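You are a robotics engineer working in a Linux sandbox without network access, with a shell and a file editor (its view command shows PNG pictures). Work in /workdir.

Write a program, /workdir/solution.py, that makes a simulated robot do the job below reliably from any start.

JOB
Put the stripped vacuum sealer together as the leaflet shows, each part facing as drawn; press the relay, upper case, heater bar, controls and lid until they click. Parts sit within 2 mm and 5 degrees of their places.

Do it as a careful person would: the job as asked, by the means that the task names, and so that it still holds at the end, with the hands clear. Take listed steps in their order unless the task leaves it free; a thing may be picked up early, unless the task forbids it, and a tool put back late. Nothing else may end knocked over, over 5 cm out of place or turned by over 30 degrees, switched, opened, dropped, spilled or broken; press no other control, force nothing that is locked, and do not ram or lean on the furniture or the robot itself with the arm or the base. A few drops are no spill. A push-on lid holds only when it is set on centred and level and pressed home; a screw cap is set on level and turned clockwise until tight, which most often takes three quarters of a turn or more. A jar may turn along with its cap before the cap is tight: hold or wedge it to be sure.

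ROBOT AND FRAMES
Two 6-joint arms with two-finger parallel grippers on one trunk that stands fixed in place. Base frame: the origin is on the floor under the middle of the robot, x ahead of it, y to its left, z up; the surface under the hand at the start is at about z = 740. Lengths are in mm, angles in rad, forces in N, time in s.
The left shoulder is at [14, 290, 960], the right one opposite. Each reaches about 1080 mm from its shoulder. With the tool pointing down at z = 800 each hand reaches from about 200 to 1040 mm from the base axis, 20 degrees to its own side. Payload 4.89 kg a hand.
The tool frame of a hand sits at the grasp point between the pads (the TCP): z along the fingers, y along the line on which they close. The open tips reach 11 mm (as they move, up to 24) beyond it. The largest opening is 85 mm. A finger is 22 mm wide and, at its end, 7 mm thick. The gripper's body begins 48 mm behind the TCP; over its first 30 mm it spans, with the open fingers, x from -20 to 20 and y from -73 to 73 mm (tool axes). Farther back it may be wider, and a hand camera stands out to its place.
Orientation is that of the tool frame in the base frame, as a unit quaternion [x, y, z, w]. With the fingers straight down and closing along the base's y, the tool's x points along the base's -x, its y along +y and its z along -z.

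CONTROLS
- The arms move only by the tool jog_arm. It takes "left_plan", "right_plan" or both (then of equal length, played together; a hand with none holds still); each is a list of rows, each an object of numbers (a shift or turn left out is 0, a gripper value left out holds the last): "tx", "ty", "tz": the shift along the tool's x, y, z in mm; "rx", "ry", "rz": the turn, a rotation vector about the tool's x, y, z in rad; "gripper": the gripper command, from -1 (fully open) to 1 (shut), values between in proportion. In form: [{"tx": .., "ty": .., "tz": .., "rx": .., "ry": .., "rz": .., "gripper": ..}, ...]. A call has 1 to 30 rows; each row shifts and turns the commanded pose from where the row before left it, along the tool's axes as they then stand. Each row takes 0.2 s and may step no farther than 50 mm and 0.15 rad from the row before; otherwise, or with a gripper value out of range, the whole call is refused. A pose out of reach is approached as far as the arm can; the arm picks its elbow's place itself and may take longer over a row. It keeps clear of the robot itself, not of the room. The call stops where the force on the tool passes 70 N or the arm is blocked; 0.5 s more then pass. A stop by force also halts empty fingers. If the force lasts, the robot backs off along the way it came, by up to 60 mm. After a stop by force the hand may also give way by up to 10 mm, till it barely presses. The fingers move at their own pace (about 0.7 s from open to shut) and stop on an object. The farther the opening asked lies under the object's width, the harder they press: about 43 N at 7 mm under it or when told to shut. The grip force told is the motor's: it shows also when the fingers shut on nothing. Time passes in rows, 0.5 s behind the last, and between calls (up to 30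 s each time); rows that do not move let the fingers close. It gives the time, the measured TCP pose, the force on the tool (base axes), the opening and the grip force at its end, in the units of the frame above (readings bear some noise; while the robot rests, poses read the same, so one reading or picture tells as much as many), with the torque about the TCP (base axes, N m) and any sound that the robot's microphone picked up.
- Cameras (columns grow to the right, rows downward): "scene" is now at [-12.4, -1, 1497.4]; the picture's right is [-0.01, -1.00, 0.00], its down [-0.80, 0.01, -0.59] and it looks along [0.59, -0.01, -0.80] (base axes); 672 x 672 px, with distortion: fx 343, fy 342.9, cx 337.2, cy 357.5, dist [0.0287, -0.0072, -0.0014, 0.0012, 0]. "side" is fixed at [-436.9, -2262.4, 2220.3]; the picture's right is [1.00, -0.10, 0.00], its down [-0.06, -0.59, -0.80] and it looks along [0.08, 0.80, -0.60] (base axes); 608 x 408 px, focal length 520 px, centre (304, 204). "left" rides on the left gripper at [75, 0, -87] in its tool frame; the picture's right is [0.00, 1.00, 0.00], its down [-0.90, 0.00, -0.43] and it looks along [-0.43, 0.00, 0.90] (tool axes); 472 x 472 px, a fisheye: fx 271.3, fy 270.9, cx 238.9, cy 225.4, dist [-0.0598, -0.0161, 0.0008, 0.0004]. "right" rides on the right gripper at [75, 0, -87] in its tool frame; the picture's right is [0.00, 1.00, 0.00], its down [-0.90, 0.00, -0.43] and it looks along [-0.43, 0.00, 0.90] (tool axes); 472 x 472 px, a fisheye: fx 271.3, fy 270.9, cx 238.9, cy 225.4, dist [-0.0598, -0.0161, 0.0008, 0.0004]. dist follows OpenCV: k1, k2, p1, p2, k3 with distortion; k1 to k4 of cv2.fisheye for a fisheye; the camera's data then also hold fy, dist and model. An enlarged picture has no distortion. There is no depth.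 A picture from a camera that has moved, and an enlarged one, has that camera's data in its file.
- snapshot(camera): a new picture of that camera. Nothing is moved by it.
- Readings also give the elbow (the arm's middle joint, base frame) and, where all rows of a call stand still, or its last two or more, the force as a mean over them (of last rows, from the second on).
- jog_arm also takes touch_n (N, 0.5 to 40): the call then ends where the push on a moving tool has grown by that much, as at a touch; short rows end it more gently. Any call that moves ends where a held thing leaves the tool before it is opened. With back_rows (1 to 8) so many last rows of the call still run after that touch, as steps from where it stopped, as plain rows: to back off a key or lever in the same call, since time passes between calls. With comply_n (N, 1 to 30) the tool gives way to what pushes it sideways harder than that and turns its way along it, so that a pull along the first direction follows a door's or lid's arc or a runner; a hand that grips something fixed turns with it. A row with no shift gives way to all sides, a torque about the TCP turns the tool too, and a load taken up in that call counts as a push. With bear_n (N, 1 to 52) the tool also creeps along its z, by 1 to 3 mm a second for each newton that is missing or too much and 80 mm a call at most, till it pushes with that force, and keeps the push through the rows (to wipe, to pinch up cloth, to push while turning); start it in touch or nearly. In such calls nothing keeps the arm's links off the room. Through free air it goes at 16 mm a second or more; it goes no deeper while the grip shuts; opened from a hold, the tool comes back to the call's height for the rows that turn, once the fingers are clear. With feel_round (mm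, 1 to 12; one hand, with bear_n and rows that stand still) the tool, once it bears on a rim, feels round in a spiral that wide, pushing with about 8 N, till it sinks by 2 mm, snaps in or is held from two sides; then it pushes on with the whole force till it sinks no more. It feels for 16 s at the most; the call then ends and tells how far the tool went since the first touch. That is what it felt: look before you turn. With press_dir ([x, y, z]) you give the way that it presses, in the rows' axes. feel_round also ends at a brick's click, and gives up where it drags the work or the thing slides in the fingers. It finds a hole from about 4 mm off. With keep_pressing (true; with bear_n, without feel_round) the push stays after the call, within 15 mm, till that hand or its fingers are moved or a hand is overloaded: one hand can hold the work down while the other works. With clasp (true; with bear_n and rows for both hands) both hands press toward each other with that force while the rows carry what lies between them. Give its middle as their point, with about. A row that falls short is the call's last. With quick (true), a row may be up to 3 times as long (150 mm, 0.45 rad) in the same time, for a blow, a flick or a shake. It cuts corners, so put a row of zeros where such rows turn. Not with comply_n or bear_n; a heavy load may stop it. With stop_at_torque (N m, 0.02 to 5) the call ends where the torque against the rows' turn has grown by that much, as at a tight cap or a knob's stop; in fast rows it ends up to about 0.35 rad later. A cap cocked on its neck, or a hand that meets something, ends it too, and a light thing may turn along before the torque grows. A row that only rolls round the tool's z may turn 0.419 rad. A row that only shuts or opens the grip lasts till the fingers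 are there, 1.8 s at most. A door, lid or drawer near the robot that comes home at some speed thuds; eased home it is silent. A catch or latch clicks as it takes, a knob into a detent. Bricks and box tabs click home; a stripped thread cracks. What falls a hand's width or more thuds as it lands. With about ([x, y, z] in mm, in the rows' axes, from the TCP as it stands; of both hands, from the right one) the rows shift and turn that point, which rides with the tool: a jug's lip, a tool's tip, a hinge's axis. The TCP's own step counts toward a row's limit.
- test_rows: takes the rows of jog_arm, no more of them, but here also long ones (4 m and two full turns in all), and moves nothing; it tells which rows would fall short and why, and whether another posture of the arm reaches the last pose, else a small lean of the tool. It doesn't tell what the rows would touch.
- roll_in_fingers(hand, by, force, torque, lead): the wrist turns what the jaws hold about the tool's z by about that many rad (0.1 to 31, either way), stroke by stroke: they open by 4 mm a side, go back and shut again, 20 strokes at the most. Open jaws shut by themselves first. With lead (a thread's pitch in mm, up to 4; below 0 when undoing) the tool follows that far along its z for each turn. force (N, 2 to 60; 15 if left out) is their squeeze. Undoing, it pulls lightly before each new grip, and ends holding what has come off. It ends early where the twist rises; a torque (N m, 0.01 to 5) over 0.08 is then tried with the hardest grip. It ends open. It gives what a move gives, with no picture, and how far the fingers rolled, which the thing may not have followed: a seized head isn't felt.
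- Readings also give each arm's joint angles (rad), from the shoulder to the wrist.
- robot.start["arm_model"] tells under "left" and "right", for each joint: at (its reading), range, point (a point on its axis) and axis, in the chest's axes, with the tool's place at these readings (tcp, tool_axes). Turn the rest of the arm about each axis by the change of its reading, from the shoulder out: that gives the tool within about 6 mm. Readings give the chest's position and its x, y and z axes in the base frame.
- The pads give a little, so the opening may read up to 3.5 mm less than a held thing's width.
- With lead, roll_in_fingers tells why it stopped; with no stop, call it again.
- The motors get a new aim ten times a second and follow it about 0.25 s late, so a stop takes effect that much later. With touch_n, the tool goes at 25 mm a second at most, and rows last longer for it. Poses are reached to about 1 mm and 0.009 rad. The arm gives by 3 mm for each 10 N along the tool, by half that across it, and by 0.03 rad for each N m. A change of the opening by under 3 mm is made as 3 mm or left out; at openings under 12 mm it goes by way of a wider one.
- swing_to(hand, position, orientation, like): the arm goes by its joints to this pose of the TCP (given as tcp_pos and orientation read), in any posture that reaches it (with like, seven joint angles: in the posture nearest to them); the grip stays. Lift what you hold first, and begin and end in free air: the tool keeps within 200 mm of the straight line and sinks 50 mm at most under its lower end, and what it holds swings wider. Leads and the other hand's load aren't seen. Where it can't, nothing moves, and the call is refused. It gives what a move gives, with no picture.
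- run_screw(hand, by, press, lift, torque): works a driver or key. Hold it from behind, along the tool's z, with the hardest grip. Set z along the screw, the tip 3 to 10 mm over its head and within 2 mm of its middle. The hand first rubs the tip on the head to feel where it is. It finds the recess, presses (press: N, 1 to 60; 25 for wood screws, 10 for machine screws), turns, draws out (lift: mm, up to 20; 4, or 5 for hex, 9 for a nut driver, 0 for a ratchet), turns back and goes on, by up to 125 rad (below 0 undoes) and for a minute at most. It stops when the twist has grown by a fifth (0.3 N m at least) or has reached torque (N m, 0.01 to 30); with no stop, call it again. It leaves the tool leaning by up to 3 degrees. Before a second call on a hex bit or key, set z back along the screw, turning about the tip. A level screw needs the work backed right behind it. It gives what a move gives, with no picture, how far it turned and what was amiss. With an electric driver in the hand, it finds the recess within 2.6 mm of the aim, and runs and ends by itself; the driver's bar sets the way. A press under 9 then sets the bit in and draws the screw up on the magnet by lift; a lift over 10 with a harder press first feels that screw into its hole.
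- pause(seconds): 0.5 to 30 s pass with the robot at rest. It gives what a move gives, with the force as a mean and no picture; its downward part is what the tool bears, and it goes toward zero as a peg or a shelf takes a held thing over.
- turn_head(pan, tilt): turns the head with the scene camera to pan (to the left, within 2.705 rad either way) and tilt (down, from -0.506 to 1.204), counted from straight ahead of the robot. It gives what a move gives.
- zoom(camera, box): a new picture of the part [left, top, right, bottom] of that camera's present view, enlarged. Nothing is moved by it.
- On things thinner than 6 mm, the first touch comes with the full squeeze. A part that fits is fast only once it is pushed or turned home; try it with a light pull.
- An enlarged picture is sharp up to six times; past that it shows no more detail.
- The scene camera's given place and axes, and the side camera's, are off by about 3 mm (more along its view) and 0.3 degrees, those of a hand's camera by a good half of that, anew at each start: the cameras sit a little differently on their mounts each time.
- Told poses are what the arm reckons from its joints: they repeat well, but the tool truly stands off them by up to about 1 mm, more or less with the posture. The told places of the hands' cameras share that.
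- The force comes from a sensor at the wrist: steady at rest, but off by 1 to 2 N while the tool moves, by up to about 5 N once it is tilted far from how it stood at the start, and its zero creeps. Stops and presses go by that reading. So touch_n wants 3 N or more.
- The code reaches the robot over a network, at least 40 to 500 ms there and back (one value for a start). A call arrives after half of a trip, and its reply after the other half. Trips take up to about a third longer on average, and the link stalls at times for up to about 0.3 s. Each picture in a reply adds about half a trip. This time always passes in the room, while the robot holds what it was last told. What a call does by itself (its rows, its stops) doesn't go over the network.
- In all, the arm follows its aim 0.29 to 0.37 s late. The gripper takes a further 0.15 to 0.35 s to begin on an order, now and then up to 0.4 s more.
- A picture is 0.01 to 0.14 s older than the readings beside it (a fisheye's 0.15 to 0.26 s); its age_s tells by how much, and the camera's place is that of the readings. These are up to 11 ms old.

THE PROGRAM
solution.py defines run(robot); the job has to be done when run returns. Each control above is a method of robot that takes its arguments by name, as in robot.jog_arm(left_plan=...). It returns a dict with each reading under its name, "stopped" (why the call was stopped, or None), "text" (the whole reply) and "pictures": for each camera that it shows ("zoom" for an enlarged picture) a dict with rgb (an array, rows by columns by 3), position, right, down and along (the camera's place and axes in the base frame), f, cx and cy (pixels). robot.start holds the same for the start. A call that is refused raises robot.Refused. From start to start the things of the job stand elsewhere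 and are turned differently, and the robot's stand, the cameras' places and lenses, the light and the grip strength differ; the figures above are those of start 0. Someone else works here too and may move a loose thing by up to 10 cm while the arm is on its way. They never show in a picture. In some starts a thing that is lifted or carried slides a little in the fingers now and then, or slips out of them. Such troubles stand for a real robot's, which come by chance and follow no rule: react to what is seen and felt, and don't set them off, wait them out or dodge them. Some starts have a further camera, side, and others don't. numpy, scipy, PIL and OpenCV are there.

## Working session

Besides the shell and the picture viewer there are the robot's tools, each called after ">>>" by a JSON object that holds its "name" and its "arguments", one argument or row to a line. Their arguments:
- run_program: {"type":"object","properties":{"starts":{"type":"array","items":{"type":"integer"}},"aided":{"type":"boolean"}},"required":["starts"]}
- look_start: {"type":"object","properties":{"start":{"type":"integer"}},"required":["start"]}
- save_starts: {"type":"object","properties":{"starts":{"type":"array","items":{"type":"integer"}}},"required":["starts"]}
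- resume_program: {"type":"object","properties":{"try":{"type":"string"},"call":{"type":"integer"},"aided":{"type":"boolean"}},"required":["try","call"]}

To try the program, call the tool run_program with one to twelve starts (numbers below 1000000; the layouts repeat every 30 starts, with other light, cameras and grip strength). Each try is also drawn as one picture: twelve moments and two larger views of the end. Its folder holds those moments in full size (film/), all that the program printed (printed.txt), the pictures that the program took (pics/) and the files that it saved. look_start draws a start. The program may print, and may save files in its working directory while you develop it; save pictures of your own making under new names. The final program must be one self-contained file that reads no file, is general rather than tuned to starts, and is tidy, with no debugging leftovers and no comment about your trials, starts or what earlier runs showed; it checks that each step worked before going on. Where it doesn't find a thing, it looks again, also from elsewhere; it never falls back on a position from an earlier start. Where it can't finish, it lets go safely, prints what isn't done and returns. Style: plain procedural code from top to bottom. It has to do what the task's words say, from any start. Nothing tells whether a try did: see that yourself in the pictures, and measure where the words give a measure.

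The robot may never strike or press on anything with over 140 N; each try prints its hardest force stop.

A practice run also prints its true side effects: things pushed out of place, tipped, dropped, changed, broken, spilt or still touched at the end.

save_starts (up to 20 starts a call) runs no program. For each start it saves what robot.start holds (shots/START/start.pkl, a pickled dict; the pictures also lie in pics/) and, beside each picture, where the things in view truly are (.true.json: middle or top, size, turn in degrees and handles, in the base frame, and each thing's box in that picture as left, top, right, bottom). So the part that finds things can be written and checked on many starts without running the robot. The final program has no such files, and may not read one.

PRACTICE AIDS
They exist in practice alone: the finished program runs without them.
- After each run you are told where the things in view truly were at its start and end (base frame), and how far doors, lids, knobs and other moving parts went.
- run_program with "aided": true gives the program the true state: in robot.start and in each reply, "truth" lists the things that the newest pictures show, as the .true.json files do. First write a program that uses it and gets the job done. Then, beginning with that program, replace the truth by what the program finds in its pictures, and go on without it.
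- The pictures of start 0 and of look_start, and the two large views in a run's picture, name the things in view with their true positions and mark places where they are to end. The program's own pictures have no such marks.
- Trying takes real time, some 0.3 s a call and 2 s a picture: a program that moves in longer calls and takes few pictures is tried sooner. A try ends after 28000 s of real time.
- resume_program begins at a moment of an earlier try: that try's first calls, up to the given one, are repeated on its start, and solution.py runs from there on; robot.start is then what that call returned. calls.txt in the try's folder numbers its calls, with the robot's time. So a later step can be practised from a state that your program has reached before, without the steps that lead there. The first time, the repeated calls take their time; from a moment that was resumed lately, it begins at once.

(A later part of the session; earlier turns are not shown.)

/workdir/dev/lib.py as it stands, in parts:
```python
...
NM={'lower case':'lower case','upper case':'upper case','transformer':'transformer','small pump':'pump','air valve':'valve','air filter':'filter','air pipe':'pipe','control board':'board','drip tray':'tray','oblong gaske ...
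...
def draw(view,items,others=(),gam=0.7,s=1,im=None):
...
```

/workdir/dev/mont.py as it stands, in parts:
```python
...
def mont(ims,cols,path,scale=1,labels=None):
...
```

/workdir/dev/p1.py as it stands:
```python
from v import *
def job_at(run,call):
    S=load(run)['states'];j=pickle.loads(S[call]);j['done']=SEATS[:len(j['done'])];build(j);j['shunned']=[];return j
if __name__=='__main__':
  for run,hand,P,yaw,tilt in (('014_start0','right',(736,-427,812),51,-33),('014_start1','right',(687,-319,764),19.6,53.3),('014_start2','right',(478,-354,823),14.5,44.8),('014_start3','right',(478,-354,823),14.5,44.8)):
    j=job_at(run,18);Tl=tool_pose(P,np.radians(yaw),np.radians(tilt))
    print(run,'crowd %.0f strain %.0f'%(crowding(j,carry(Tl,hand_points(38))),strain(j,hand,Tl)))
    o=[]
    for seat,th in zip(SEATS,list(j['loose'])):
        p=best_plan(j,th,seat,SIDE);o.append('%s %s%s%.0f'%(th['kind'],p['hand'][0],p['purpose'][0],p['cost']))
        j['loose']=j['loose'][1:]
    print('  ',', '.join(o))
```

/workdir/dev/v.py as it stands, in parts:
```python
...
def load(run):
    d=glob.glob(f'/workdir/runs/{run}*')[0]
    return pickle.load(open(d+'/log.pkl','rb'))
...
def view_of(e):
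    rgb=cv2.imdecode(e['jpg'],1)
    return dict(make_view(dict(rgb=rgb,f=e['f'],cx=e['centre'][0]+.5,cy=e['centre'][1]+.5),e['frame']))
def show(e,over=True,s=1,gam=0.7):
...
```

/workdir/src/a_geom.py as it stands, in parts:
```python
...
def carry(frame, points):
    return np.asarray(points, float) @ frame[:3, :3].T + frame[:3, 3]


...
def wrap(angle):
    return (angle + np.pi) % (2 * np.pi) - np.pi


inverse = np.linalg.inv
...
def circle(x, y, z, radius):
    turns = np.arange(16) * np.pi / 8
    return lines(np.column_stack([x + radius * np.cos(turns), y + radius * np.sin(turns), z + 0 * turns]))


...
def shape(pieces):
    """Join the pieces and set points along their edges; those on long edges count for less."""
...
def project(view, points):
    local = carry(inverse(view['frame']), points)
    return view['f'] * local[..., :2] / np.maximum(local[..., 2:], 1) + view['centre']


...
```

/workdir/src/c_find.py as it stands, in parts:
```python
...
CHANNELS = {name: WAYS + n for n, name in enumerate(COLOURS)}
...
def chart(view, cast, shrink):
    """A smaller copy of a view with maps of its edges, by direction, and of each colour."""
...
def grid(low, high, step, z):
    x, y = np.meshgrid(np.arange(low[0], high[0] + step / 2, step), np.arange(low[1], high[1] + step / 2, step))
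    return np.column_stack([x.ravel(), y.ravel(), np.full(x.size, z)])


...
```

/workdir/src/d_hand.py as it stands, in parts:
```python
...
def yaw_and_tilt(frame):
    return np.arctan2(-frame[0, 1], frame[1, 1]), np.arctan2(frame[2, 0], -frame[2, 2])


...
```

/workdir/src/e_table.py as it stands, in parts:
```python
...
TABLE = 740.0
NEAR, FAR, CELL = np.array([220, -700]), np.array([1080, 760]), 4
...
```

>>> {"name": "run_program", "arguments": {
  "starts": [3,4,5,6,7,8],
  "aided": true
}}

```text
start 3: the program ran to its end; ended at 159 s after 82 calls; force stops 0; side effects: none; picture: runs/016_start3/film.png
truly, at the start (base frame, mm): lower case middle [493.0, -84.0, 754.0], turned -88.0 degrees; transformer middle [480.0, -414.0, 759.0], turned 71.0 degrees; small pump middle [580.0, -454.0, 757.0], turned -30.0 degrees; air valve middle [317.0, -287.0, 757.0], turned -55.0 degrees; air filter middle [675.0, -258.0, 750.0], turned 172.0 degrees; air pipe middle [727.0, -456.0, 748.0], turned -44.0 degrees; control board middle [736.0, -290.0, 748.0], turned -90.0 degrees; drip tray middle [545.0, 303.0, 747.0], turned -176.0 degrees; oblong gasket middle [557.0, 243.0, 746.0], turned -3.0 degrees; relay middle [528.0, -304.0, 747.0], turned -68.0 degrees; upper case middle [688.0, -72.0, 766.0], turned -92.0 degrees; heater bar middle [545.0, 368.0, 746.0], turned 1.0 degrees; lid catch middle [649.0, -311.0, 746.0], turned 14.0 degrees; lid catch middle [478.0, -310.0, 746.0], turned 148.0 degrees; green key top middle [572.0, -390.0, 747.0], turned -149.0 degrees; orange key top middle [299.0, -390.0, 747.0], turned 4.0 degrees
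truly, at the end (base frame, mm): lower case middle [493.0, -84.0, 754.0], turned -88.0 degrees; transformer middle [480.0, -414.0, 759.0], turned 71.0 degrees; small pump middle [580.0, -454.0, 757.0], turned -30.0 degrees; air valve middle [266.0, -355.0, 757.0], turned -50.0 degrees; air filter middle [675.0, -258.0, 750.0], turned 172.0 degrees; air pipe middle [727.0, -456.0, 748.0], turned -44.0 degrees; control board middle [736.0, -290.0, 748.0], turned -90.0 degrees; drip tray middle [545.0, 303.0, 747.0], turned -176.0 degrees; oblong gasket middle [557.0, 243.0, 746.0], turned -3.0 degrees; relay middle [528.0, -304.0, 747.0], turned -68.0 degrees; upper case middle [688.0, -72.0, 766.0], turned -92.0 degrees; heater bar middle [545.0, 368.0, 746.0], turned 1.0 degrees; lid catch middle [649.0, -311.0, 746.0], turned 14.0 degrees; lid catch middle [478.0, -310.0, 746.0], turned 148.0 degrees; green key top middle [572.0, -390.0, 747.0], turned -149.0 degrees; orange key top middle [299.0, -390.0, 747.0], turned 4.0 degrees
the fingers missed the valve; trying again
the left hand did not reach its aim; trying again
the left hand did not reach its aim; trying again
the left hand did not reach its aim; trying again
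the left hand did not reach its aim; trying again
the left hand did not reach its aim; trying again
the valve is not where it was seen; trying again
the left hand did not reach its aim; trying again
the left hand did not reach its aim; trying again
the left hand did not reach its aim; trying again
the left hand did not reach its aim; trying again
the left hand did not reach its aim; trying again
Not fitted: valve, pump, transformer, pipe, filter, relay, board, upper case, tray, heater, gasket, knob, catch, catch, blue key, orange key, green key, display, lid

start 4: the program ran to its end; ended at 1197 s after 524 calls; force stops 0; side effects: none; picture: runs/016_start4/film.png
truly, at the start (base frame, mm): lower case middle [519.0, -16.0, 754.0], turned -91.0 degrees; transformer middle [399.0, -158.0, 759.0], turned 114.0 degrees; small pump middle [620.0, -322.0, 757.0], turned -23.0 degrees; air valve middle [338.0, -229.0, 757.0], turned -135.0 degrees; air filter middle [751.0, -340.0, 750.0], turned -89.0 degrees; air pipe middle [625.0, -235.0, 748.0], turned -66.0 degrees; control board middle [859.0, -340.0, 748.0], turned -18.0 degrees; drip tray middle [612.0, 338.0, 747.0], turned 0.0 degrees; oblong gasket middle [596.0, 291.0, 746.0], turned 3.0 degrees; relay middle [511.0, -256.0, 747.0], turned -151.0 degrees; upper case middle [692.0, 2.0, 766.0], turned -91.0 degrees; heater bar middle [506.0, 435.0, 746.0], turned -18.0 degrees; lid catch middle [433.0, -287.0, 746.0], turned 64.0 degrees; lid catch middle [520.0, -199.0, 746.0], turned -24.0 degrees; green key top middle [558.0, -434.0, 747.0], turned -14.0 degrees; orange key top middle [606.0, -384.0, 747.0], turned -177.0 degrees
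truly, at the end (base frame, mm): lower case middle [519.0, -16.0, 754.0], turned -91.0 degrees; transformer middle [560.0, 77.0, 765.0], turned 89.0 degrees; small pump middle [559.0, -17.0, 763.0], turned -91.0 degrees; air valve middle [558.0, -107.0, 763.0], turned -90.0 degrees; air filter middle [493.0, -116.0, 756.0], turned -81.0 degrees; air pipe middle [558.0, -77.0, 781.0], turned -90.0 degrees; control board middle [495.0, 36.0, 759.0], turned 89.0 degrees; drip tray middle [498.0, -16.0, 781.0], turned -90.0 degrees; oblong gasket middle [497.0, -17.0, 784.0], turned 89.0 degrees; relay middle [493.0, -64.0, 756.0], turned -91.0 degrees; upper case middle [519.0, -16.0, 786.0], turned -91.0 degrees; heater bar middle [464.0, -16.0, 780.0], turned -91.0 degrees; lid catch middle [488.0, -145.0, 783.0], turned 90.0 degrees; lid catch middle [490.0, 113.0, 783.0], turned -91.0 degrees; green key top middle [561.0, -49.0, 804.0], turned 89.0 degrees; orange key top middle [560.0, -84.0, 804.0], turned -91.0 degrees
the fingers missed the gasket; trying again
the right hand was stopped on its way; trying again
the left hand was stopped on its way; trying again
The sealer is put together.

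start 5: the program ran to its end; ended at 917 s after 477 calls; force stops 0; side effects: none; picture: runs/016_start5/film.png
truly, at the start (base frame, mm): lower case middle [502.0, 40.0, 754.0], turned -100.0 degrees; transformer middle [671.0, -146.0, 759.0], turned -3.0 degrees; small pump middle [407.0, -345.0, 757.0], turned -132.0 degrees; air valve middle [591.0, -276.0, 757.0], turned 153.0 degrees; air filter middle [381.0, -160.0, 750.0], turned 53.0 degrees; air pipe middle [615.0, -351.0, 748.0], turned 166.0 degrees; control board middle [749.0, -167.0, 748.0], turned -101.0 degrees; drip tray middle [481.0, 401.0, 747.0], turned 166.0 degrees; oblong gasket middle [585.0, 324.0, 746.0], turned 2.0 degrees; relay middle [377.0, -116.0, 747.0], turned 157.0 degrees; upper case middle [687.0, 49.0, 766.0], turned -86.0 degrees; heater bar middle [563.0, 483.0, 746.0], turned -4.0 degrees; lid catch middle [392.0, -424.0, 746.0], turned -30.0 degrees; lid catch middle [489.0, -199.0, 746.0], turned -133.0 degrees; green key top middle [738.0, -299.0, 747.0], turned -170.0 degrees; orange key top middle [648.0, -274.0, 747.0], turned 141.0 degrees
truly, at the end (base frame, mm): lower case middle [502.0, 40.0, 754.0], turned -100.0 degrees; transformer middle [558.0, 125.0, 765.0], turned 80.0 degrees; small pump middle [542.0, 33.0, 763.0], turned -100.0 degrees; air valve middle [526.0, -55.0, 763.0], turned -100.0 degrees; air filter middle [460.0, -54.0, 756.0], turned 49.0 degrees; air pipe middle [531.0, -26.0, 781.0], turned -100.0 degrees; control board middle [487.0, 96.0, 759.0], turned -100.0 degrees; drip tray middle [482.0, 44.0, 781.0], turned 80.0 degrees; oblong gasket middle [482.0, 43.0, 784.0], turned 80.0 degrees; relay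 middle [469.0, -3.0, 756.0], turned -100.0 degrees; upper case middle [502.0, 40.0, 786.0], turned -100.0 degrees; heater bar middle [448.0, 50.0, 780.0], turned -100.0 degrees; lid catch middle [496.0, 172.0, 783.0], turned 80.0 degrees; lid catch middle [450.0, -82.0, 783.0], turned 80.0 degrees; green key top middle [538.0, 1.0, 804.0], turned -99.0 degrees; orange key top middle [532.0, -33.0, 804.0], turned 79.0 degrees
The sealer is put together.

start 6: the program ran to its end; ended at 1252 s after 550 calls; force stops 0; side effects: pc aerial1 was pushed out of place; picture: runs/016_start6/film.png
truly, at the start (base frame, mm): lower case middle [453.0, -27.0, 754.0], turned 171.0 degrees; transformer middle [541.0, -253.0, 759.0], turned 55.0 degrees; small pump middle [551.0, -361.0, 757.0], turned -31.0 degrees; air valve middle [415.0, -464.0, 757.0], turned 133.0 degrees; air filter middle [274.0, -210.0, 750.0], turned 45.0 degrees; air pipe middle [848.0, -328.0, 748.0], turned 23.0 degrees; control board middle [670.0, -443.0, 748.0], turned 172.0 degrees; drip tray middle [501.0, 337.0, 747.0], turned -8.0 degrees; oblong gasket middle [542.0, 255.0, 746.0], turned 2.0 degrees; relay middle [658.0, -364.0, 747.0], turned 169.0 degrees; upper case middle [690.0, -60.0, 766.0], turned -91.0 degrees; heater bar middle [609.0, 405.0, 746.0], turned -172.0 degrees; lid catch middle [710.0, -283.0, 746.0], turned 178.0 degrees; lid catch middle [763.0, -407.0, 746.0], turned 0.0 degrees; green key top middle [720.0, -225.0, 747.0], turned -170.0 degrees; orange key top middle [644.0, -498.0, 747.0], turned 54.0 degrees
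truly, at the end (base frame, mm): lower case middle [455.0, -27.0, 754.0], turned 171.0 degrees; transformer middle [541.0, -81.0, 765.0], turned -9.0 degrees; small pump middle [449.0, -66.0, 763.0], turned 171.0 degrees; air valve middle [360.0, -52.0, 763.0], turned 171.0 degrees; air filter middle [360.0, 13.0, 756.0], turned 49.0 degrees; air pipe middle [390.0, -57.0, 781.0], turned -9.0 degrees; control board middle [510.0, -10.0, 759.0], turned 171.0 degrees; drip tray middle [458.0, -7.0, 781.0], turned -9.0 degrees; oblong gasket middle [458.0, -6.0, 784.0], turned -9.0 degrees; relay middle [411.0, 5.0, 756.0], turned 171.0 degrees; upper case middle [455.0, -27.0, 786.0], turned 171.0 degrees; heater bar middle [463.0, 27.0, 780.0], turned 171.0 degrees; lid catch middle [332.0, 23.0, 783.0], turned 171.0 degrees; lid catch middle [587.0, -17.0, 783.0], turned -8.0 degrees; green key top middle [417.0, -63.0, 804.0], turned 171.0 degrees; orange key top middle [382.0, -58.0, 804.0], turned 171.0 degrees
the right hand was stopped on its way; trying again
the left hand did not reach its aim; trying again
the catch is not where it was seen; trying again
the right hand was stopped on its way; trying again
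The sealer is put together.

start 7: the program ran to its end; ended at 1005 s after 447 calls; force stops 0; side effects: none; picture: runs/016_start7/film.png
truly, at the start (base frame, mm): lower case middle [500.0, 171.0, 754.0], turned -7.0 degrees; transformer middle [799.0, -54.0, 759.0], turned -160.0 degrees; small pump middle [532.0, -163.0, 757.0], turned 178.0 degrees; air valve middle [524.0, -303.0, 757.0], turned 99.0 degrees; air filter middle [560.0, -249.0, 750.0], turned -95.0 degrees; air pipe middle [648.0, -223.0, 748.0], turned 142.0 degrees; control board middle [881.0, -181.0, 748.0], turned 58.0 degrees; drip tray middle [715.0, 506.0, 747.0], turned -1.0 degrees; oblong gasket middle [569.0, 440.0, 746.0], turned -6.0 degrees; relay middle [571.0, -58.0, 747.0], turned -125.0 degrees; upper case middle [771.0, 139.0, 766.0], turned -91.0 degrees; heater bar middle [691.0, 618.0, 746.0], turned -56.0 degrees; lid catch middle [417.0, -66.0, 746.0], turned 156.0 degrees; lid catch middle [697.0, -47.0, 746.0], turned 160.0 degrees; green key top middle [469.0, -250.0, 747.0], turned 144.0 degrees; orange key top middle [754.0, -174.0, 747.0], turned -121.0 degrees
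truly, at the end (base frame, mm): lower case middle [500.0, 171.0, 754.0], turned -7.0 degrees; transformer middle [413.0, 222.0, 765.0], turned 173.0 degrees; small pump middle [506.0, 211.0, 763.0], turned -7.0 degrees; air valve middle [595.0, 200.0, 763.0], turned 173.0 degrees; air filter middle [597.0, 135.0, 756.0], turned -94.0 degrees; air pipe middle [565.0, 204.0, 781.0], turned 173.0 degrees; control board middle [446.0, 152.0, 759.0], turned -7.0 degrees; drip tray middle [498.0, 150.0, 781.0], turned -7.0 degrees; oblong gasket middle [569.0, 440.0, 746.0], turned -6.0 degrees; relay middle [545.0, 140.0, 756.0], turned -6.0 degrees; upper case middle [500.0, 171.0, 786.0], turned -7.0 degrees; heater bar middle [446.0, -150.0, 745.0], turned 17.0 degrees; lid catch middle [417.0, -66.0, 746.0], turned 156.0 degrees; lid catch middle [697.0, -47.0, 746.0], turned 160.0 degrees; green key top middle [469.0, -250.0, 747.0], turned 144.0 degrees; orange key top middle [754.0, -174.0, 747.0], turned -121.0 degrees
the board did not go into its seat; trying again
the left hand was stopped on its way; trying again
Not fitted: heater, gasket, knob, catch, catch, blue key, orange key, green key, display, lid

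start 8: the program ran to its end; ended at 1217 s after 551 calls; force stops 0; side effects: none; picture: runs/016_start8/film.png
truly, at the start (base frame, mm): lower case middle [512.0, 51.0, 754.0], turned 31.0 degrees; transformer middle [630.0, -194.0, 759.0], turned 19.0 degrees; small pump middle [741.0, -320.0, 757.0], turned 16.0 degrees; air valve middle [736.0, -152.0, 757.0], turned -128.0 degrees; air filter middle [540.0, -113.0, 750.0], turned -178.0 degrees; air pipe middle [730.0, -221.0, 748.0], turned 95.0 degrees; control board middle [609.0, -300.0, 748.0], turned 180.0 degrees; drip tray middle [717.0, 391.0, 747.0], turned -3.0 degrees; oblong gasket middle [720.0, 504.0, 746.0], turned -177.0 degrees; relay middle [817.0, -351.0, 747.0], turned -28.0 degrees; upper case middle [793.0, 35.0, 766.0], turned -90.0 degrees; heater bar middle [759.0, 436.0, 746.0], turned -4.0 degrees; lid catch middle [905.0, -216.0, 746.0], turned 18.0 degrees; lid catch middle [966.0, -227.0, 746.0], turned -177.0 degrees; green key top middle [775.0, -166.0, 747.0], turned 113.0 degrees; orange key top middle [923.0, -289.0, 747.0], turned -6.0 degrees
truly, at the end (base frame, mm): lower case middle [512.0, 52.0, 754.0], turned 31.0 degrees; transformer middle [412.0, 38.0, 765.0], turned 32.0 degrees; small pump middle [491.0, 87.0, 763.0], turned 31.0 degrees; air valve middle [568.0, 133.0, 763.0], turned -150.0 degrees; air filter middle [610.0, 83.0, 756.0], turned -176.0 degrees; air pipe middle [542.0, 118.0, 781.0], turned 32.0 degrees; control board middle [480.0, 4.0, 759.0], turned -149.0 degrees; drip tray middle [523.0, 34.0, 781.0], turned 31.0 degrees; oblong gasket middle [522.0, 34.0, 784.0], turned -149.0 degrees; relay middle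 [566.0, 56.0, 756.0], turned 32.0 degrees; upper case middle [512.0, 52.0, 786.0], turned 31.0 degrees; heater bar middle [540.0, 5.0, 780.0], turned 31.0 degrees; lid catch middle [417.0, -41.0, 783.0], turned 31.0 degrees; lid catch middle [638.0, 94.0, 783.0], turned -149.0 degrees; green key top middle [517.0, 105.0, 804.0], turned -149.0 degrees; orange key top middle [547.0, 123.0, 804.0], turned 31.0 degrees
the right hand was stopped on its way; trying again
the fingers missed the pump; trying again
the pump is not where it was seen; trying again
the knob is not where it was seen; trying again
The sealer is put together.
```

```bash
cd /workdir; python3 dev/s.py 016 | cut -c1-420 | grep -E '^#|!|FEEL|end|SURVEY'; grep -n -i -E "leant|hardest|struck|blocked" runs/016*/log.txt | cut -c1-330
```

```text
# 016_start3
 c94 c91 SURVEY
valve@18: s46 l56 l47 l50 s81 l91 !the fingers missed the valve! Pls15 !the left hand did not reach its aim! Pls15 !the left hand did not reach its aim! Pls15 !the left hand did not reach its aim! Pls15 !the left hand did not reach its aim! Pls15 !the left hand did not reach its aim! Pls15 s02 !the valve is not where it was seen! SURVEY s46 l56 l56 l47 Pls16 !the left hand did not reach its aim! Pls16 !the left hand 
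end 238 s real, 82 calls, 15 views
# 016_start4
 c91 c94 SURVEY
gasket@259: s64 l74 !the fingers missed the gasket! s67 l71 t79 T C70 h79 h81 h81 C64 >-0.1 >-0.4 [-0.4] [-0.6]
catch@317: Prt5 s57 l69 l55 k1.20 Prt28 !the right hand was stopped on its way! Plt34 s54 l58 l53 k1.30 Plt33 !the left hand was stopped on its way! Prf41 s57 l71 l54 k1.20 Prf41 t75 T Prt1 s45 l57 l45 l48 Prt1 t69 T s47 l57 l57 t67 T C70 h66 h66 h70 C74 >13.2 >1.3 SNAP >-2.4
end 668 s real, 524 calls, 162 views
# 016_start5
 c96 c90 SURVEY
end 573 s real, 477 calls, 138 views
# 016_start6
 c92 c95 SURVEY
transformer@62: s39 l60 t53 T !the right hand was stopped on its way! SURVEY s43 l57 l57 l48 s39 l59 t53 T C61 h54 h56 h57 C46 >10.4 >-0.2 [0.2]
filter@136: !the left hand did not reach its aim! s88 l97 t58 T C68 h57 h66 h69 C49 >11.3 >-0.1 [-0.0]
catch@380: Prt0 s00 !the catch is not where it was seen! SURVEY s66 l77 l77 Prt0 s52 l52 l45 l47 s44 l46 l36 l42 k1.20 Prf40 t70 T Prt0 s62 l57 l48 k1.30 Prt0 t63 T s50 l50 t64 T C77 h69 h69 h71 C71 >12.9 >6.8 SNAP >-0.9
orange key@456: s58 l59 s51 l59 !the right hand was stopped on its way! s61 l60 t57 T C75 h66 h75 h71 C74 >9.7 SNAP >0.1
display@505: s33 l87 t60 T C71 h60 h64 h65 C66 >11.2 >5.9 h59 h63 h66 C62 >10.4 >5.7 FEEL >2.4 SNAP >-1.0
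end 725 s real, 550 calls, 162 views
# 016_start7
 c87 c87 SURVEY
board@157: s52 l77 t61 T C55 h74 h81 h81 C51 >12.6 >2.6 >2.7 h77 h81 h80 C52 >12.5 >2.8 >2.7 h76 h81 h80 C51 >12.6 >2.7 >2.6 h76 h81 h80 C53 >12.3 >2.4 >2.4 !the board did not go into its seat! s56 l77 t76 T C62 h79 h80 h80 C56 >13.5 >0.3 [-0.4]
heater@265: s41 l88 t85 T !the left hand was stopped on its way! SURVEY s65 l74 l74 l74 Plf41 s60 l70 l69 l50 Plf41 t66 T Prf42 s59 l73 l70 l73 Prf42 t75 T Prf40 s56 l74 l71 l74 Prf40 t70 T Prf40 s57 l74 l71 l73 Prf40 t72 T Prf40 s58 l73 l70 l73 Prf40 t70 T Prf40 s61 l71 l71 l67 Prf40 t76 T Prf40 s62 l72 l68 l68 Prf40 t76 T Prf40 s60 l71 l71 l66 Prf40 t76 T Prf40 s58 l71 l66 l71 Prf40 t75 T Prf40 s60 l72 l72 l66 Prf4
end 608 s real, 447 calls, 138 views
# 016_start8
 c83 c87 SURVEY
pump@43: s49 l71 l71 t54 T !the right hand was stopped on its way! SURVEY s50 l62 l62 l47 Prs34 s46 l72 l72 l44 Prs34 !the fingers missed the pump! Prf44 s09 !the pump is not where it was seen! SURVEY s50 l62 l59 l55 Prs34 s47 l69 l69 Prs34 t55 T C66 h65 h68 h68 C67 >10.9 >0.0 [-0.6]
knob@337: Plf48 s10 !the knob is not where it was seen! SURVEY s63 l80 l79 s66 l62 l41 t53 T C74 h54 h55 h56 C68 >15.3 >2.3 >-3.0 SNAP
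display@508: s47 l64 l64 t57 T C74 h56 h60 h66 C78 >10.4 >6.2 h53 h59 h65 C48 >10.7 >6.5 FEEL >2.1 SNAP >-0.8
end 775 s real, 551 calls, 162 views
```

```bash
cd /workdir; grep -A32 "== valve" runs/016_start3/log.txt | cut -c1-420; echo; grep -B3 -A1 "HITCH" runs/016_start6/log.txt | cut -c1-380
```

```text
== valve (call 18, 176 s real)
   #19 t46 l n13  -> [ 420.6  660.7 1029.9] y-0.0 t0.0 F[0.2, -0.6, 0.3] w70.5/0 
   #20 t49 r n13  -> [495.3 -83.2 924.4] y1.9 t-0.2 F[-0.2, 0.3, 0.1] w70.5/0 
     sightings v5 ['0.46', '0.36', '0.35', '0.29', '0.27', '0.26']
     best v6 locate built m0.56 d[-0.2 -0.6 0.0 | 0.0 0.0 0.0]
     best v6 locate built m0.47 d[-1.6 0.7 -0.0 | 0.0 0.0 -1.8]
     best v6 locate built m0.50 d[-0.9 -2.9 -0.0 | -0.0 0.0 1.9]
  located lower case [494.4 -83.8 740.0 | 0.0 0.0 -88.1] [494.35 -83.78 754.  ]
  plan 14.1 left 18 32 seat
   #24 t58 r n18  -> [ 419.6 -660.  1030.3] y0.2 t-0.2 F[0.4, 0.3, 0.0] w70.5/0 
   #25 t65 l n29  -> [ 361.3 -350.2  837.1] y-55.3 t-0.0 F[0.2, -0.5, 0.7] w70.5/0 
     sightings v8 ['0.81', '0.30', '0.22', '0.21', '0.20', '0.20']
     best v9 locate valve m0.91 d[-0.0 -0.0 0.0 | -0.0 0.0 0.1]
  located valve [317.0 -287.3 740.0 | 0.0 0.0 124.8] [ 317.05 -287.25  757.5 ]
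  plan 14.1 left 18 32 seat
   #28 t69 l n6  -> [ 316.5 -287.2  819.2] y-55.3 t-0.0 F[0.9, -0.7, 0.2] w32.5/0 
   #29 t72 l n13 {'touch_n': 8} -> [ 316.7 -287.4  779.3] y-55.3 t-0.0 F[0.4, -1.5, 0.3] w32.5/0 
   #30 t73 l n1  -> [ 316.7 -287.4  779.3] y-55.3 t-0.0 F[0.3, -1.5, 0.1] w8.7/0 
   #31 t75 l n1  -> [ 316.7 -287.4  779.3] y-55.3 t-0.0 F[0.4, -1.5, 0.3] w31.6/0 
 HITCH the fingers missed the valve
   #32 t76 l n3  -> [ 316.5 -287.1  890.4] y-55.3 t-0.1 F[0.2, -0.9, -0.1] w31.6/0 
  plan 15.4 left 22 36 seat
   #33 t78 l n17  -> [ 311.5 -291.3  886. ] y-62.8 t-0.0 F[0.3, -0.8, 0.3] w70.8/0 left hand out of reach, approached as far as the arm can: row 3 (row 3: the arm would meet the other arm; short by 6.0 mm and 0.105 rad)
   #34 t79 l n14  -> [ 311.6 -291.3  886. ] y-63.3 t-0.0 F[0.0, -1.3, 0.1] w70.8/0 left hand out of reach, approached as far as the arm can: row 1 (row 1: the arm would meet the other arm; short by 7.0 mm and 0.105 rad)
 HITCH the left hand did not reach its aim
   #35 t80 l n1  -> [ 311.4 -291.3  888.9] y-63.3 t-0.0 F[0.5, -0.3, 0.3] w70.8/0 
  plan 15.4 left 22 36 seat
   #36 t81 l n20  -> [ 311.4 -291.3  888.8] y-63.3 t-0.0 F[0.6, -0.4, 0.6] w70.8/0 left hand out of reach, approached as far as the arm can: row 2 (row 2: the arm would meet the other arm; short by 5.0 mm and 0.122 rad)
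   #37 t82 l n18  -> [ 311.4 -291.3  888.8] y-63.3 t-0.0 F[0.6, -0.6, 0.9] w70.8/0 left hand out of reach, approached as far as the arm can: row 1 (row 1: the arm would meet the other arm; short by 5.0 mm and 0.122 rad)
 HITCH the left hand did not reach its aim
   #38 t83 l n1  -> [ 311.5 -291.2  889.8] y-63.3 t-0.0 F[0.5, -0.7, 0.4] w70.8/0 
  plan 15.4 left 22 36 seat
   #39 t84 l n11  -> [ 311.5 -291.2  889.7] y-63.3 t-0.0 F[0.5, -0.7, 0.3] w70.8/0 left hand out of reach, approached as far as the arm can: row 2 (row 2: the arm would meet the other arm; short by 12.0 mm and 0.122 rad)

     best v20 take transformer m0.53 d[0.2 0.4 0.0 | -0.0 0.0 0.1]
  held [-1.1 0.1 39.5 | 180.0 0.1 179.9] vs plan [-1.0 0.1 -0.5 | 0.0 -0.1 -0.1]
   #70 t164 r n13  -> [ 539.5 -129.   832.6] y8.3 t0.2 F[-0.3, 0.4, 0.3] w26.0/0 stopped in row 9 (right hand): the held thing left the tool; the commanded pose is now the measured one
 HITCH the right hand was stopped on its way
   #71 t166 r n2  -> [ 539.4 -128.8  889.3] y8.3 t0.2 F[-0.1, 0.4, -0.6] w26.0/0 
--
   #137 t322 r n18  -> [ 421.3 -658.8 1031.5] y0.1 t-0.1 F[0.6, 0.4, -0.1] w70.0/0 
   #138 t328 l n29  -> [ 300.5 -258.9  962.5] y-71.5 t0.3 F[1.3, 0.2, 0.9] w70.4/0 left hand out of reach, approached as far as the arm can: row 23 (row 23: the arm would meet the other arm; short by 26.0 mm and 0.035 rad)
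   #139 t329 l n6  -> [ 300.7 -258.9  960.7] y-71.4 t0.1 F[1.5, 0.4, 0.9] w70.4/0 left hand out of reach, approached as far as the arm can: row 1 (row 1: the arm would meet the other arm; short by 35.0 mm and 0.017 rad)
 HITCH the left hand did not reach its aim
   #140 t330 l n1  -> [ 300.7 -258.9  960.7] y-71.4 t0.1 F[1.1, 0.4, 1.0] w70.4/0 
--
  plan 0.0 right 24.0 38.0 turn
   #381 t873 r n14  -> [ 749.3 -344.2  812.3] y-59.7 t0.1 F[0.2, 0.7, 0.0] w70.0/0 
     sightings v108 ['0.00', '0.00', '0.00', '0.00', '0.00', '0.00']
 HITCH the catch is not where it was seen
   #383 t876 r n2  -> [ 748.6 -344.1  890.5] y-59.7 t0.1 F[0.5, 0.5, -0.6] w70.0/0 
--
  plan 2.9 right 14 28 seat
   #464 t1051 r n6  -> [ 644.5 -499.1  811.7] y54.9 t-0.2 F[0.6, 0.7, -0.7] w28.4/0 
   #465 t1053 r n12 {'touch_n': 8} -> [ 645.  -499.5  794. ] y54.9 t-0.3 F[0.3, 0.9, -0.1] w28.4/0 TOUCH 7 (
 HITCH the right hand was stopped on its way
   #466 t1055 r n3  -> [ 643.6 -499.7  890.6] y54.9 t-0.3 F[0.6, 0.7, -0.7] w28.4/0 
```

```bash
cd /workdir; cat > dev/t1.py <<'E'
# in-hand truth: held part's true centre in the tool frame over the views
from v import *
for d in sorted(glob.glob(f'/workdir/runs/{sys.argv[1]}*')):
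    V=pickle.load(open(d+'/log.pkl','rb'))['views'];print('#',d[-10:]);base=None
    for e in V:
        who,k=e['tag'].split(':')
        if who not in('take','bring_over','line_up') or not e['truth']: continue
        T=e['tool'];ts=[t for t in e['truth'] if NM.get(t['name'])==k and np.linalg.norm(np.array(t['centre'])-T[:3,3])<70]
        if not ts: continue
        t=ts[0];p=carry(inverse(T),t['centre']);yw=np.degrees(wrap(2*(np.radians(t['yaw'])-yaw_and_tilt(T)[0]))/2)
        if who=='take': base=p,t['tilt'];shown=0;continue
        if base is not None and (np.abs(p-base[0]).max()>1.8 or abs(t['tilt']-base[1])>2.5): print(e['id'],e['tag'],'moved',p-base[0],'tilt',base[1],t['tilt']);base=p,t['tilt']
E
python3 dev/t1.py 016
```

```text
# 016_start3
# 016_start4
# 016_start5
117 bring_over:orange key moved [-1.84 -0.36 -0.32] tilt 0 1
# 016_start6
16 bring_over:pump moved [-1.92 -1.15 -0.02] tilt 0 0
61 bring_over:upper case moved [ 2.   -0.27 -0.63] tilt 0 0
# 016_start7
48 bring_over:board moved [-0.17 -1.29  2.79] tilt 0 1
# 016_start8
60 bring_over:relay moved [-0.05  0.41  2.4 ] tilt 0 1
```

```bash
cd /workdir; cat runs/016_start6/printed.txt | head -20; ls runs/016_start6/film; grep -A42 "== catch (call 380" runs/016_start6/log.txt | grep -v "best v" | cut -c1-250; cd dev; python3 v.py 016_start6 | tr ' ' '\n' | grep survey
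```

```text
the right hand was stopped on its way; trying again
the left hand did not reach its aim; trying again
the catch is not where it was seen; trying again
the right hand was stopped on its way; trying again
The sealer is put together.
00_0s.png
01_65s.png
02_105s.png
03_137s.png
04_211s.png
05_299s.png
06_421s.png
07_580s.png
08_805s.png
09_952s.png
10_1115s.png
11_1252s.png
== catch (call 380, 537 s real)
  plan 0.0 right 24.0 38.0 turn
   #381 t873 r n14  -> [ 749.3 -344.2  812.3] y-59.7 t0.1 F[0.2, 0.7, 0.0] w70.0/0 
     sightings v108 ['0.00', '0.00', '0.00', '0.00', '0.00', '0.00']
 HITCH the catch is not where it was seen
   #383 t876 r n2  -> [ 748.6 -344.1  890.5] y-59.7 t0.1 F[0.5, 0.5, -0.6] w70.0/0 
   #384 t879 l n13  -> [ 466.8  330.  1220. ] y-0.3 t-0.3 F[0.0, 0.2, -1.2] w70.4/0 
   #385 t883 r n15  -> [ 469.5 -330.5 1219.2] y0.0 t-0.1 F[0.5, 0.6, -0.2] w70.0/0 
 survey ('high',) lower case 0.67 [455. -26.]; catch 0.62 [ 751. -323.]; blue key 0.60 [ 424. -250.]; orange key 0.82 [ 645. -495.]; green key 0.76 [ 719. -222.]; display 0.58 [ 360. -257.]; lid 0.50 [644. 151.]
   #394 t901 l n13  -> [ 423.1  660.4 1030.4] y-0.3 t-0.3 F[0.6, 0.9, -0.1] w70.4/0 
   #395 t905 r n15  -> [455.  -26.  948.1] y81.2 t0.2 F[0.4, 0.3, 0.0] w70.0/0 
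     sightings v110 ['0.66', '0.50', '0.30']
  located lower case [455.4 -26.0 740.0 | 0.0 -0.0 170.9] [455.36 -26.03 778.  ]
  plan 0.0 right 24.0 38.0 turn
   #399 t917 r n21  -> [ 816.9 -358.8  811.2] y-31.0 t0.0 F[0.6, 0.5, 0.1] w70.0/0 
     sightings v113 ['0.52', '0.42', '0.35', '0.32', '0.20', '0.16']
  located catch [742.9 -326.7 746.0 | -122.6 90.0 -126.1] [ 751.84 -327.21  746.  ]
   #402 t920 r n3  -> [ 815.4 -364.1  811.2] y-31.0 t0.0 F[0.4, 0.7, -0.2] w70.0/0 
     sightings v115 ['0.44', '0.38', '0.27', '0.20', '0.19']
  located catch [742.8 -327.1 746.0 | -82.1 90.0 -84.4] [ 751.84 -327.47  746.  ]
     cuts 1.20
  plan 40.0 right 24.0 38.0 fetch
   #405 t925 r n8  -> [ 751.5 -327.2  811.2] y-2.1 t0.1 F[1.0, 0.0, -0.5] w38.0/0 
   #406 t928 r n13 {'touch_n': 8} -> [ 752.1 -327.8  768.2] y-2.1 t0.1 F[0.4, 0.5, -0.2] w38.0/0 
   #407 t930 r n1  -> [ 752.1 -327.8  768.4] y-2.1 t0.1 F[0.6, 0.5, 0.3] w24.0/34 
  held [8.7 -0.2 22.4 | -179.4 89.9 0.0] vs plan [-0.3 -0.2 0.5 | 0.0 -0.1 -0.6]
   #409 t934 r n10  -> [ 494.4 -349.9  816.1] y-2.1 t0.1 F[0.8, 0.7, -0.5] w24.0/34 
   #410 t937 r n11 {'touch_n': 8} -> [ 494.7 -349.6  782.7] y-2.1 t0.1 F[0.7, 0.5, 0.0] w24.0/34 
   #411 t941 r n23 {'touch_n': 4} -> [ 494.7 -349.6  768. ] y-2.1 t0.1 F[0.9, 0.7, 0.1] w24.0/34 TOUCH 18 
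   #412 t943 r n1  -> [ 494.7 -349.6  768. ] y-2.1 t0.1 F[0.8, 0.7, -0.4] w38.0/0 
   #413 t944 r n2  -> [ 494.6 -349.6  813.3] y-2.1 t0.1 F[0.6, 0.5, -0.7] w38.0/0 
  plan 0.0 right 24.0 38.0 turn
   #414 t947 r n6  -> [ 569.4 -350.5  811.5] y-1.6 t0.1 F[0.2, 0.5, -0.8] w70.0/0 
     sightings v118 ['0.62', '0.50', '0.30', '0.26', '0.23']
4:survey:
21:survey:transformer
109:survey:catch
```

View /workdir/runs/016_start6/film.png

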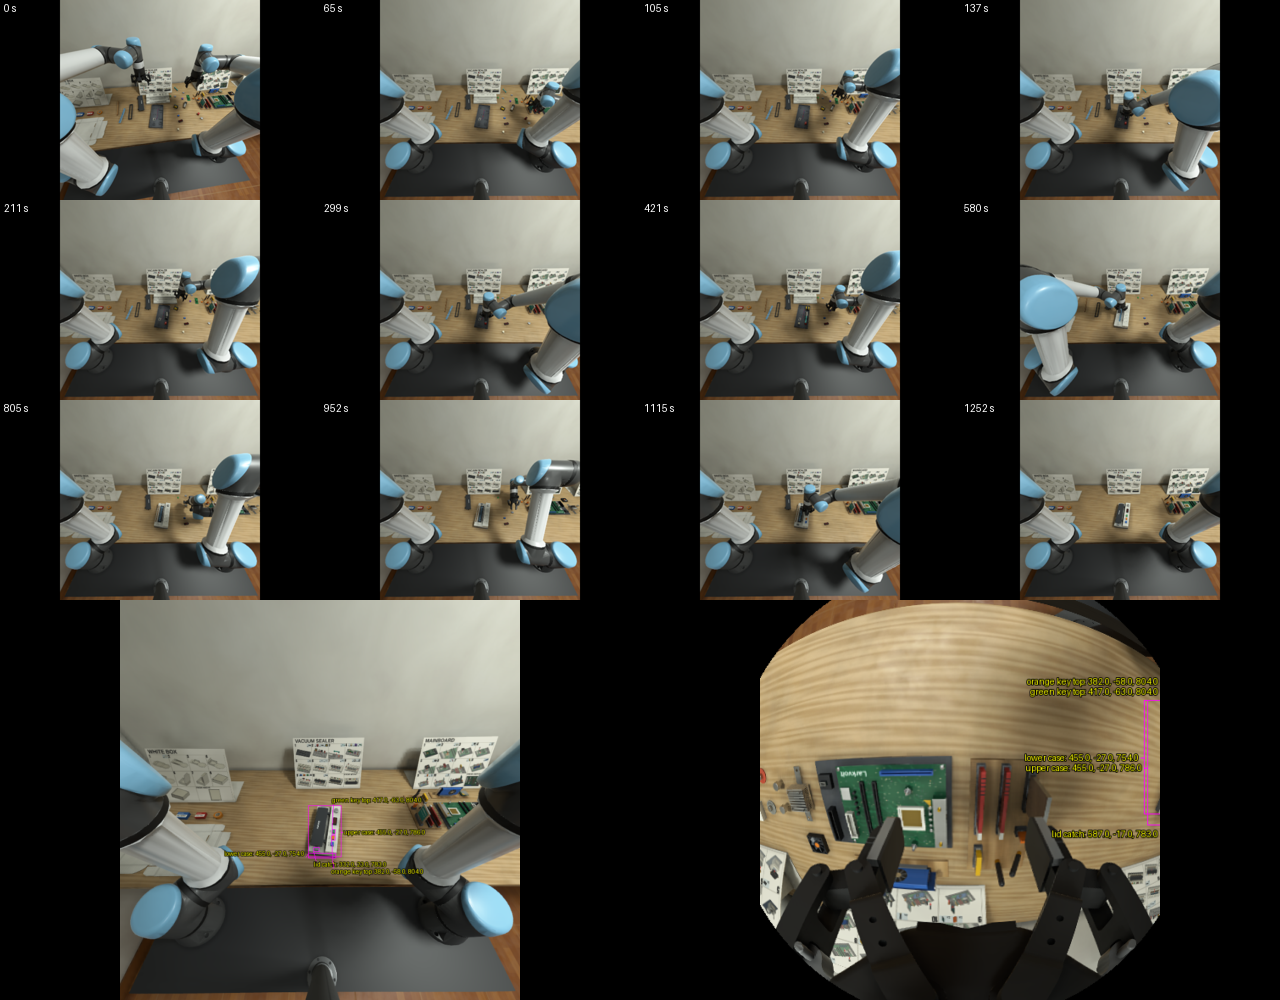

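```bash
cd /workdir/dev; python3 v.py 016_start6 | tr ' ' '\n' | grep -E "orange|locate:board|take:board|locate:relay" | tr '\n' ' '; cat > w2.py <<'E'
from v import *
V=load('016_start6')['views'];ims=[]
for i in(4,109):
    e=V[i];v=view_of(e);im=draw(v,[]).copy();p=project(v,np.array([680,-520,740.])).astype(int)
    c=e['clutter'];cells=grid(NEAR,FAR,CELL,TABLE);ch=c.ravel()
    ims.append(cv2.resize(im[p[1]-118:p[1]+118,p[0]-118:p[0]+118],None,fx=2,fy=2,interpolation=cv2.INTER_CUBIC))
ids=[e['id'] for e in V if 'orange' in e['tag']][:7]
ims+=[show(V[i],False) for i in ids[:6]]
mont(ims,4,'/workdir/pics/m.png',1,['s4','s109']+[str(i) for i in ids])
E
python3 w2.py; grep -A22 "== orange key" ../runs/016_start6/log.txt | grep -v "best v" | cut -c1-200
```

```text
43:locate:relay 44:locate:relay 46:locate:relay 47:locate:relay 51:locate:board 52:locate:board 53:take:board 131:locate:orange 132:locate:orange 133:locate:orange 134:locate:orange 135:locate:orange 136:locate:orange 137:take:orange 138:bring_over:orange 139:line_up:orange == orange key (call 456, 620 s real)
  plan 2.9 right 14 28 seat
   #457 t1042 r n16  -> [ 688.6 -435.6  817.7] y53.7 t-0.4 F[0.2, 0.1, -0.4] w70.4/0 
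   #458 t1044 r n3  -> [ 688.6 -434.   812.4] y53.7 t-0.4 F[0.7, 0.5, -0.1] w70.4/0 
     sightings v131 ['0.58']
  located orange key [644.5 -498.8 740.0 | -0.0 0.0 55.0] [ 644.55 -498.83  747.  ]
   #461 t1047 r n3  -> [ 687.6 -438.2  812.2] y53.7 t-0.4 F[0.3, 0.9, -0.5] w70.4/0 
     sightings v133 ['0.51', '0.18']
  located orange key [644.6 -499.1 740.0 | -0.0 0.0 55.0] [ 644.6  -499.08  747.  ]
  plan 2.9 right 14 28 seat
   #464 t1051 r n6  -> [ 644.5 -499.1  811.7] y54.9 t-0.2 F[0.6, 0.7, -0.7] w28.4/0 
   #465 t1053 r n12 {'touch_n': 8} -> [ 645.  -499.5  794. ] y54.9 t-0.3 F[0.3, 0.9, -0.1] w28.4/0 TOUCH 7 (
 HITCH the right hand was stopped on its way
   #466 t1055 r n3  -> [ 643.6 -499.7  890.6] y54.9 t-0.3 F[0.6, 0.7, -0.7] w28.4/0 
  plan 3.4 right 14 28 seat
   #467 t1060 r n17  -> [ 706.6 -540.1  813.4] y-35.1 t-0.7 F[0.4, 0.6, -0.3] w69.6/0 
     sightings v135 ['0.61']
  located orange key [644.4 -499.3 740.0 | 0.0 -0.0 -125.3] [ 644.39 -499.28  747.  ]
  plan 3.4 right 14 28 seat
   #470 t1066 r n17  -> [ 645.1 -498.7  812. ] y-125.4 t0.1 F[1.1, 0.5, -0.9] w27.6/0 
```

View /workdir/pics/m.png

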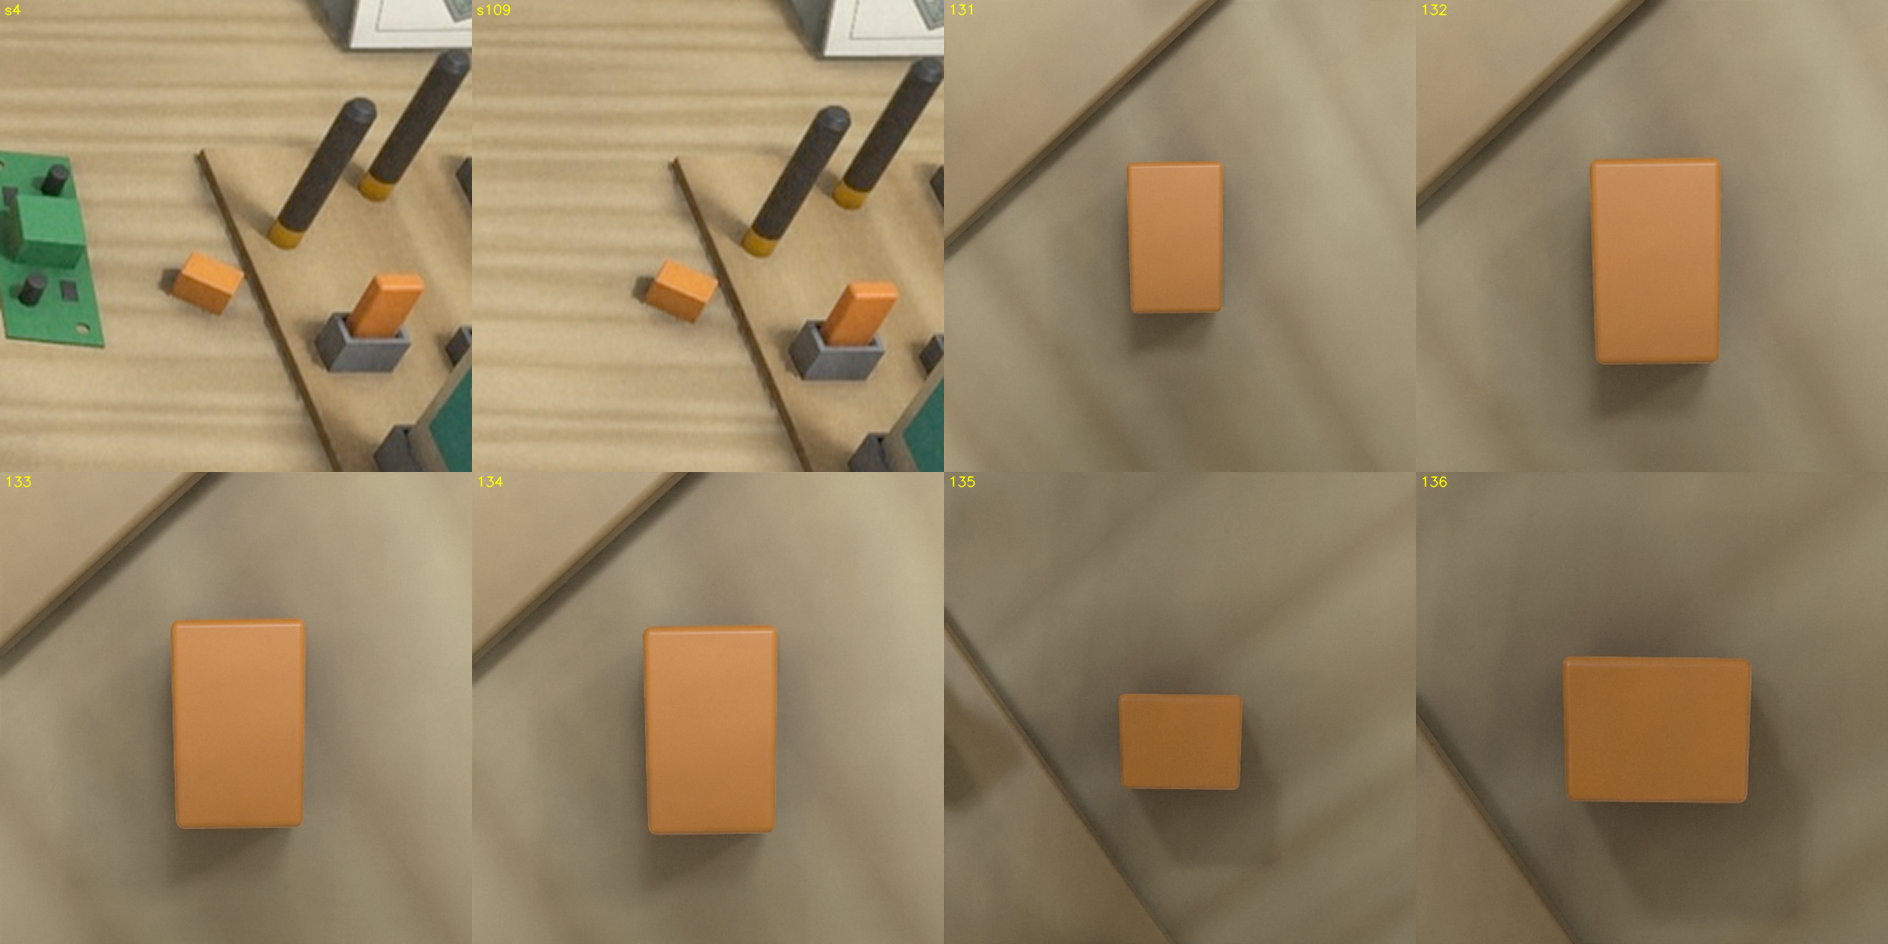

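```bash
cd /workdir/dev; cat > w3.py <<'E'
from p1 import *
run=sys.argv[1];V=load(run)['views'];e=V[int(sys.argv[2])];v=view_of(e);j=job_at(run,18)
sheet=chart(v,j['cast']['scene'],2);print(j['slant'],v['rgb'].shape)
c=e['clutter'];print(c.shape)
im=draw(v,[]).copy()
st=cv2.resize((sheet['maps'][CHANNELS['wood'],1:-1,1:-1]*255).astype('u1'),im.shape[1::-1])
cells=grid(NEAR,FAR,CELL,TABLE);ch=c.ravel()
for p,h in zip(project(v,cells[ch>0]),ch[ch>0]): cv2.circle(im,tuple(p.astype(int)),1,(255,int(min(2*h,255)),0),-1)
cv2.imwrite('/workdir/pics/m.png',cv2.resize(np.vstack([im[...,::-1],np.dstack([st]*3)]),None,fx=1,fy=1))
E
python3 w3.py 016_start6 109
```

```text
[0. 0.] (917, 2608, 3)
(366, 216)
```

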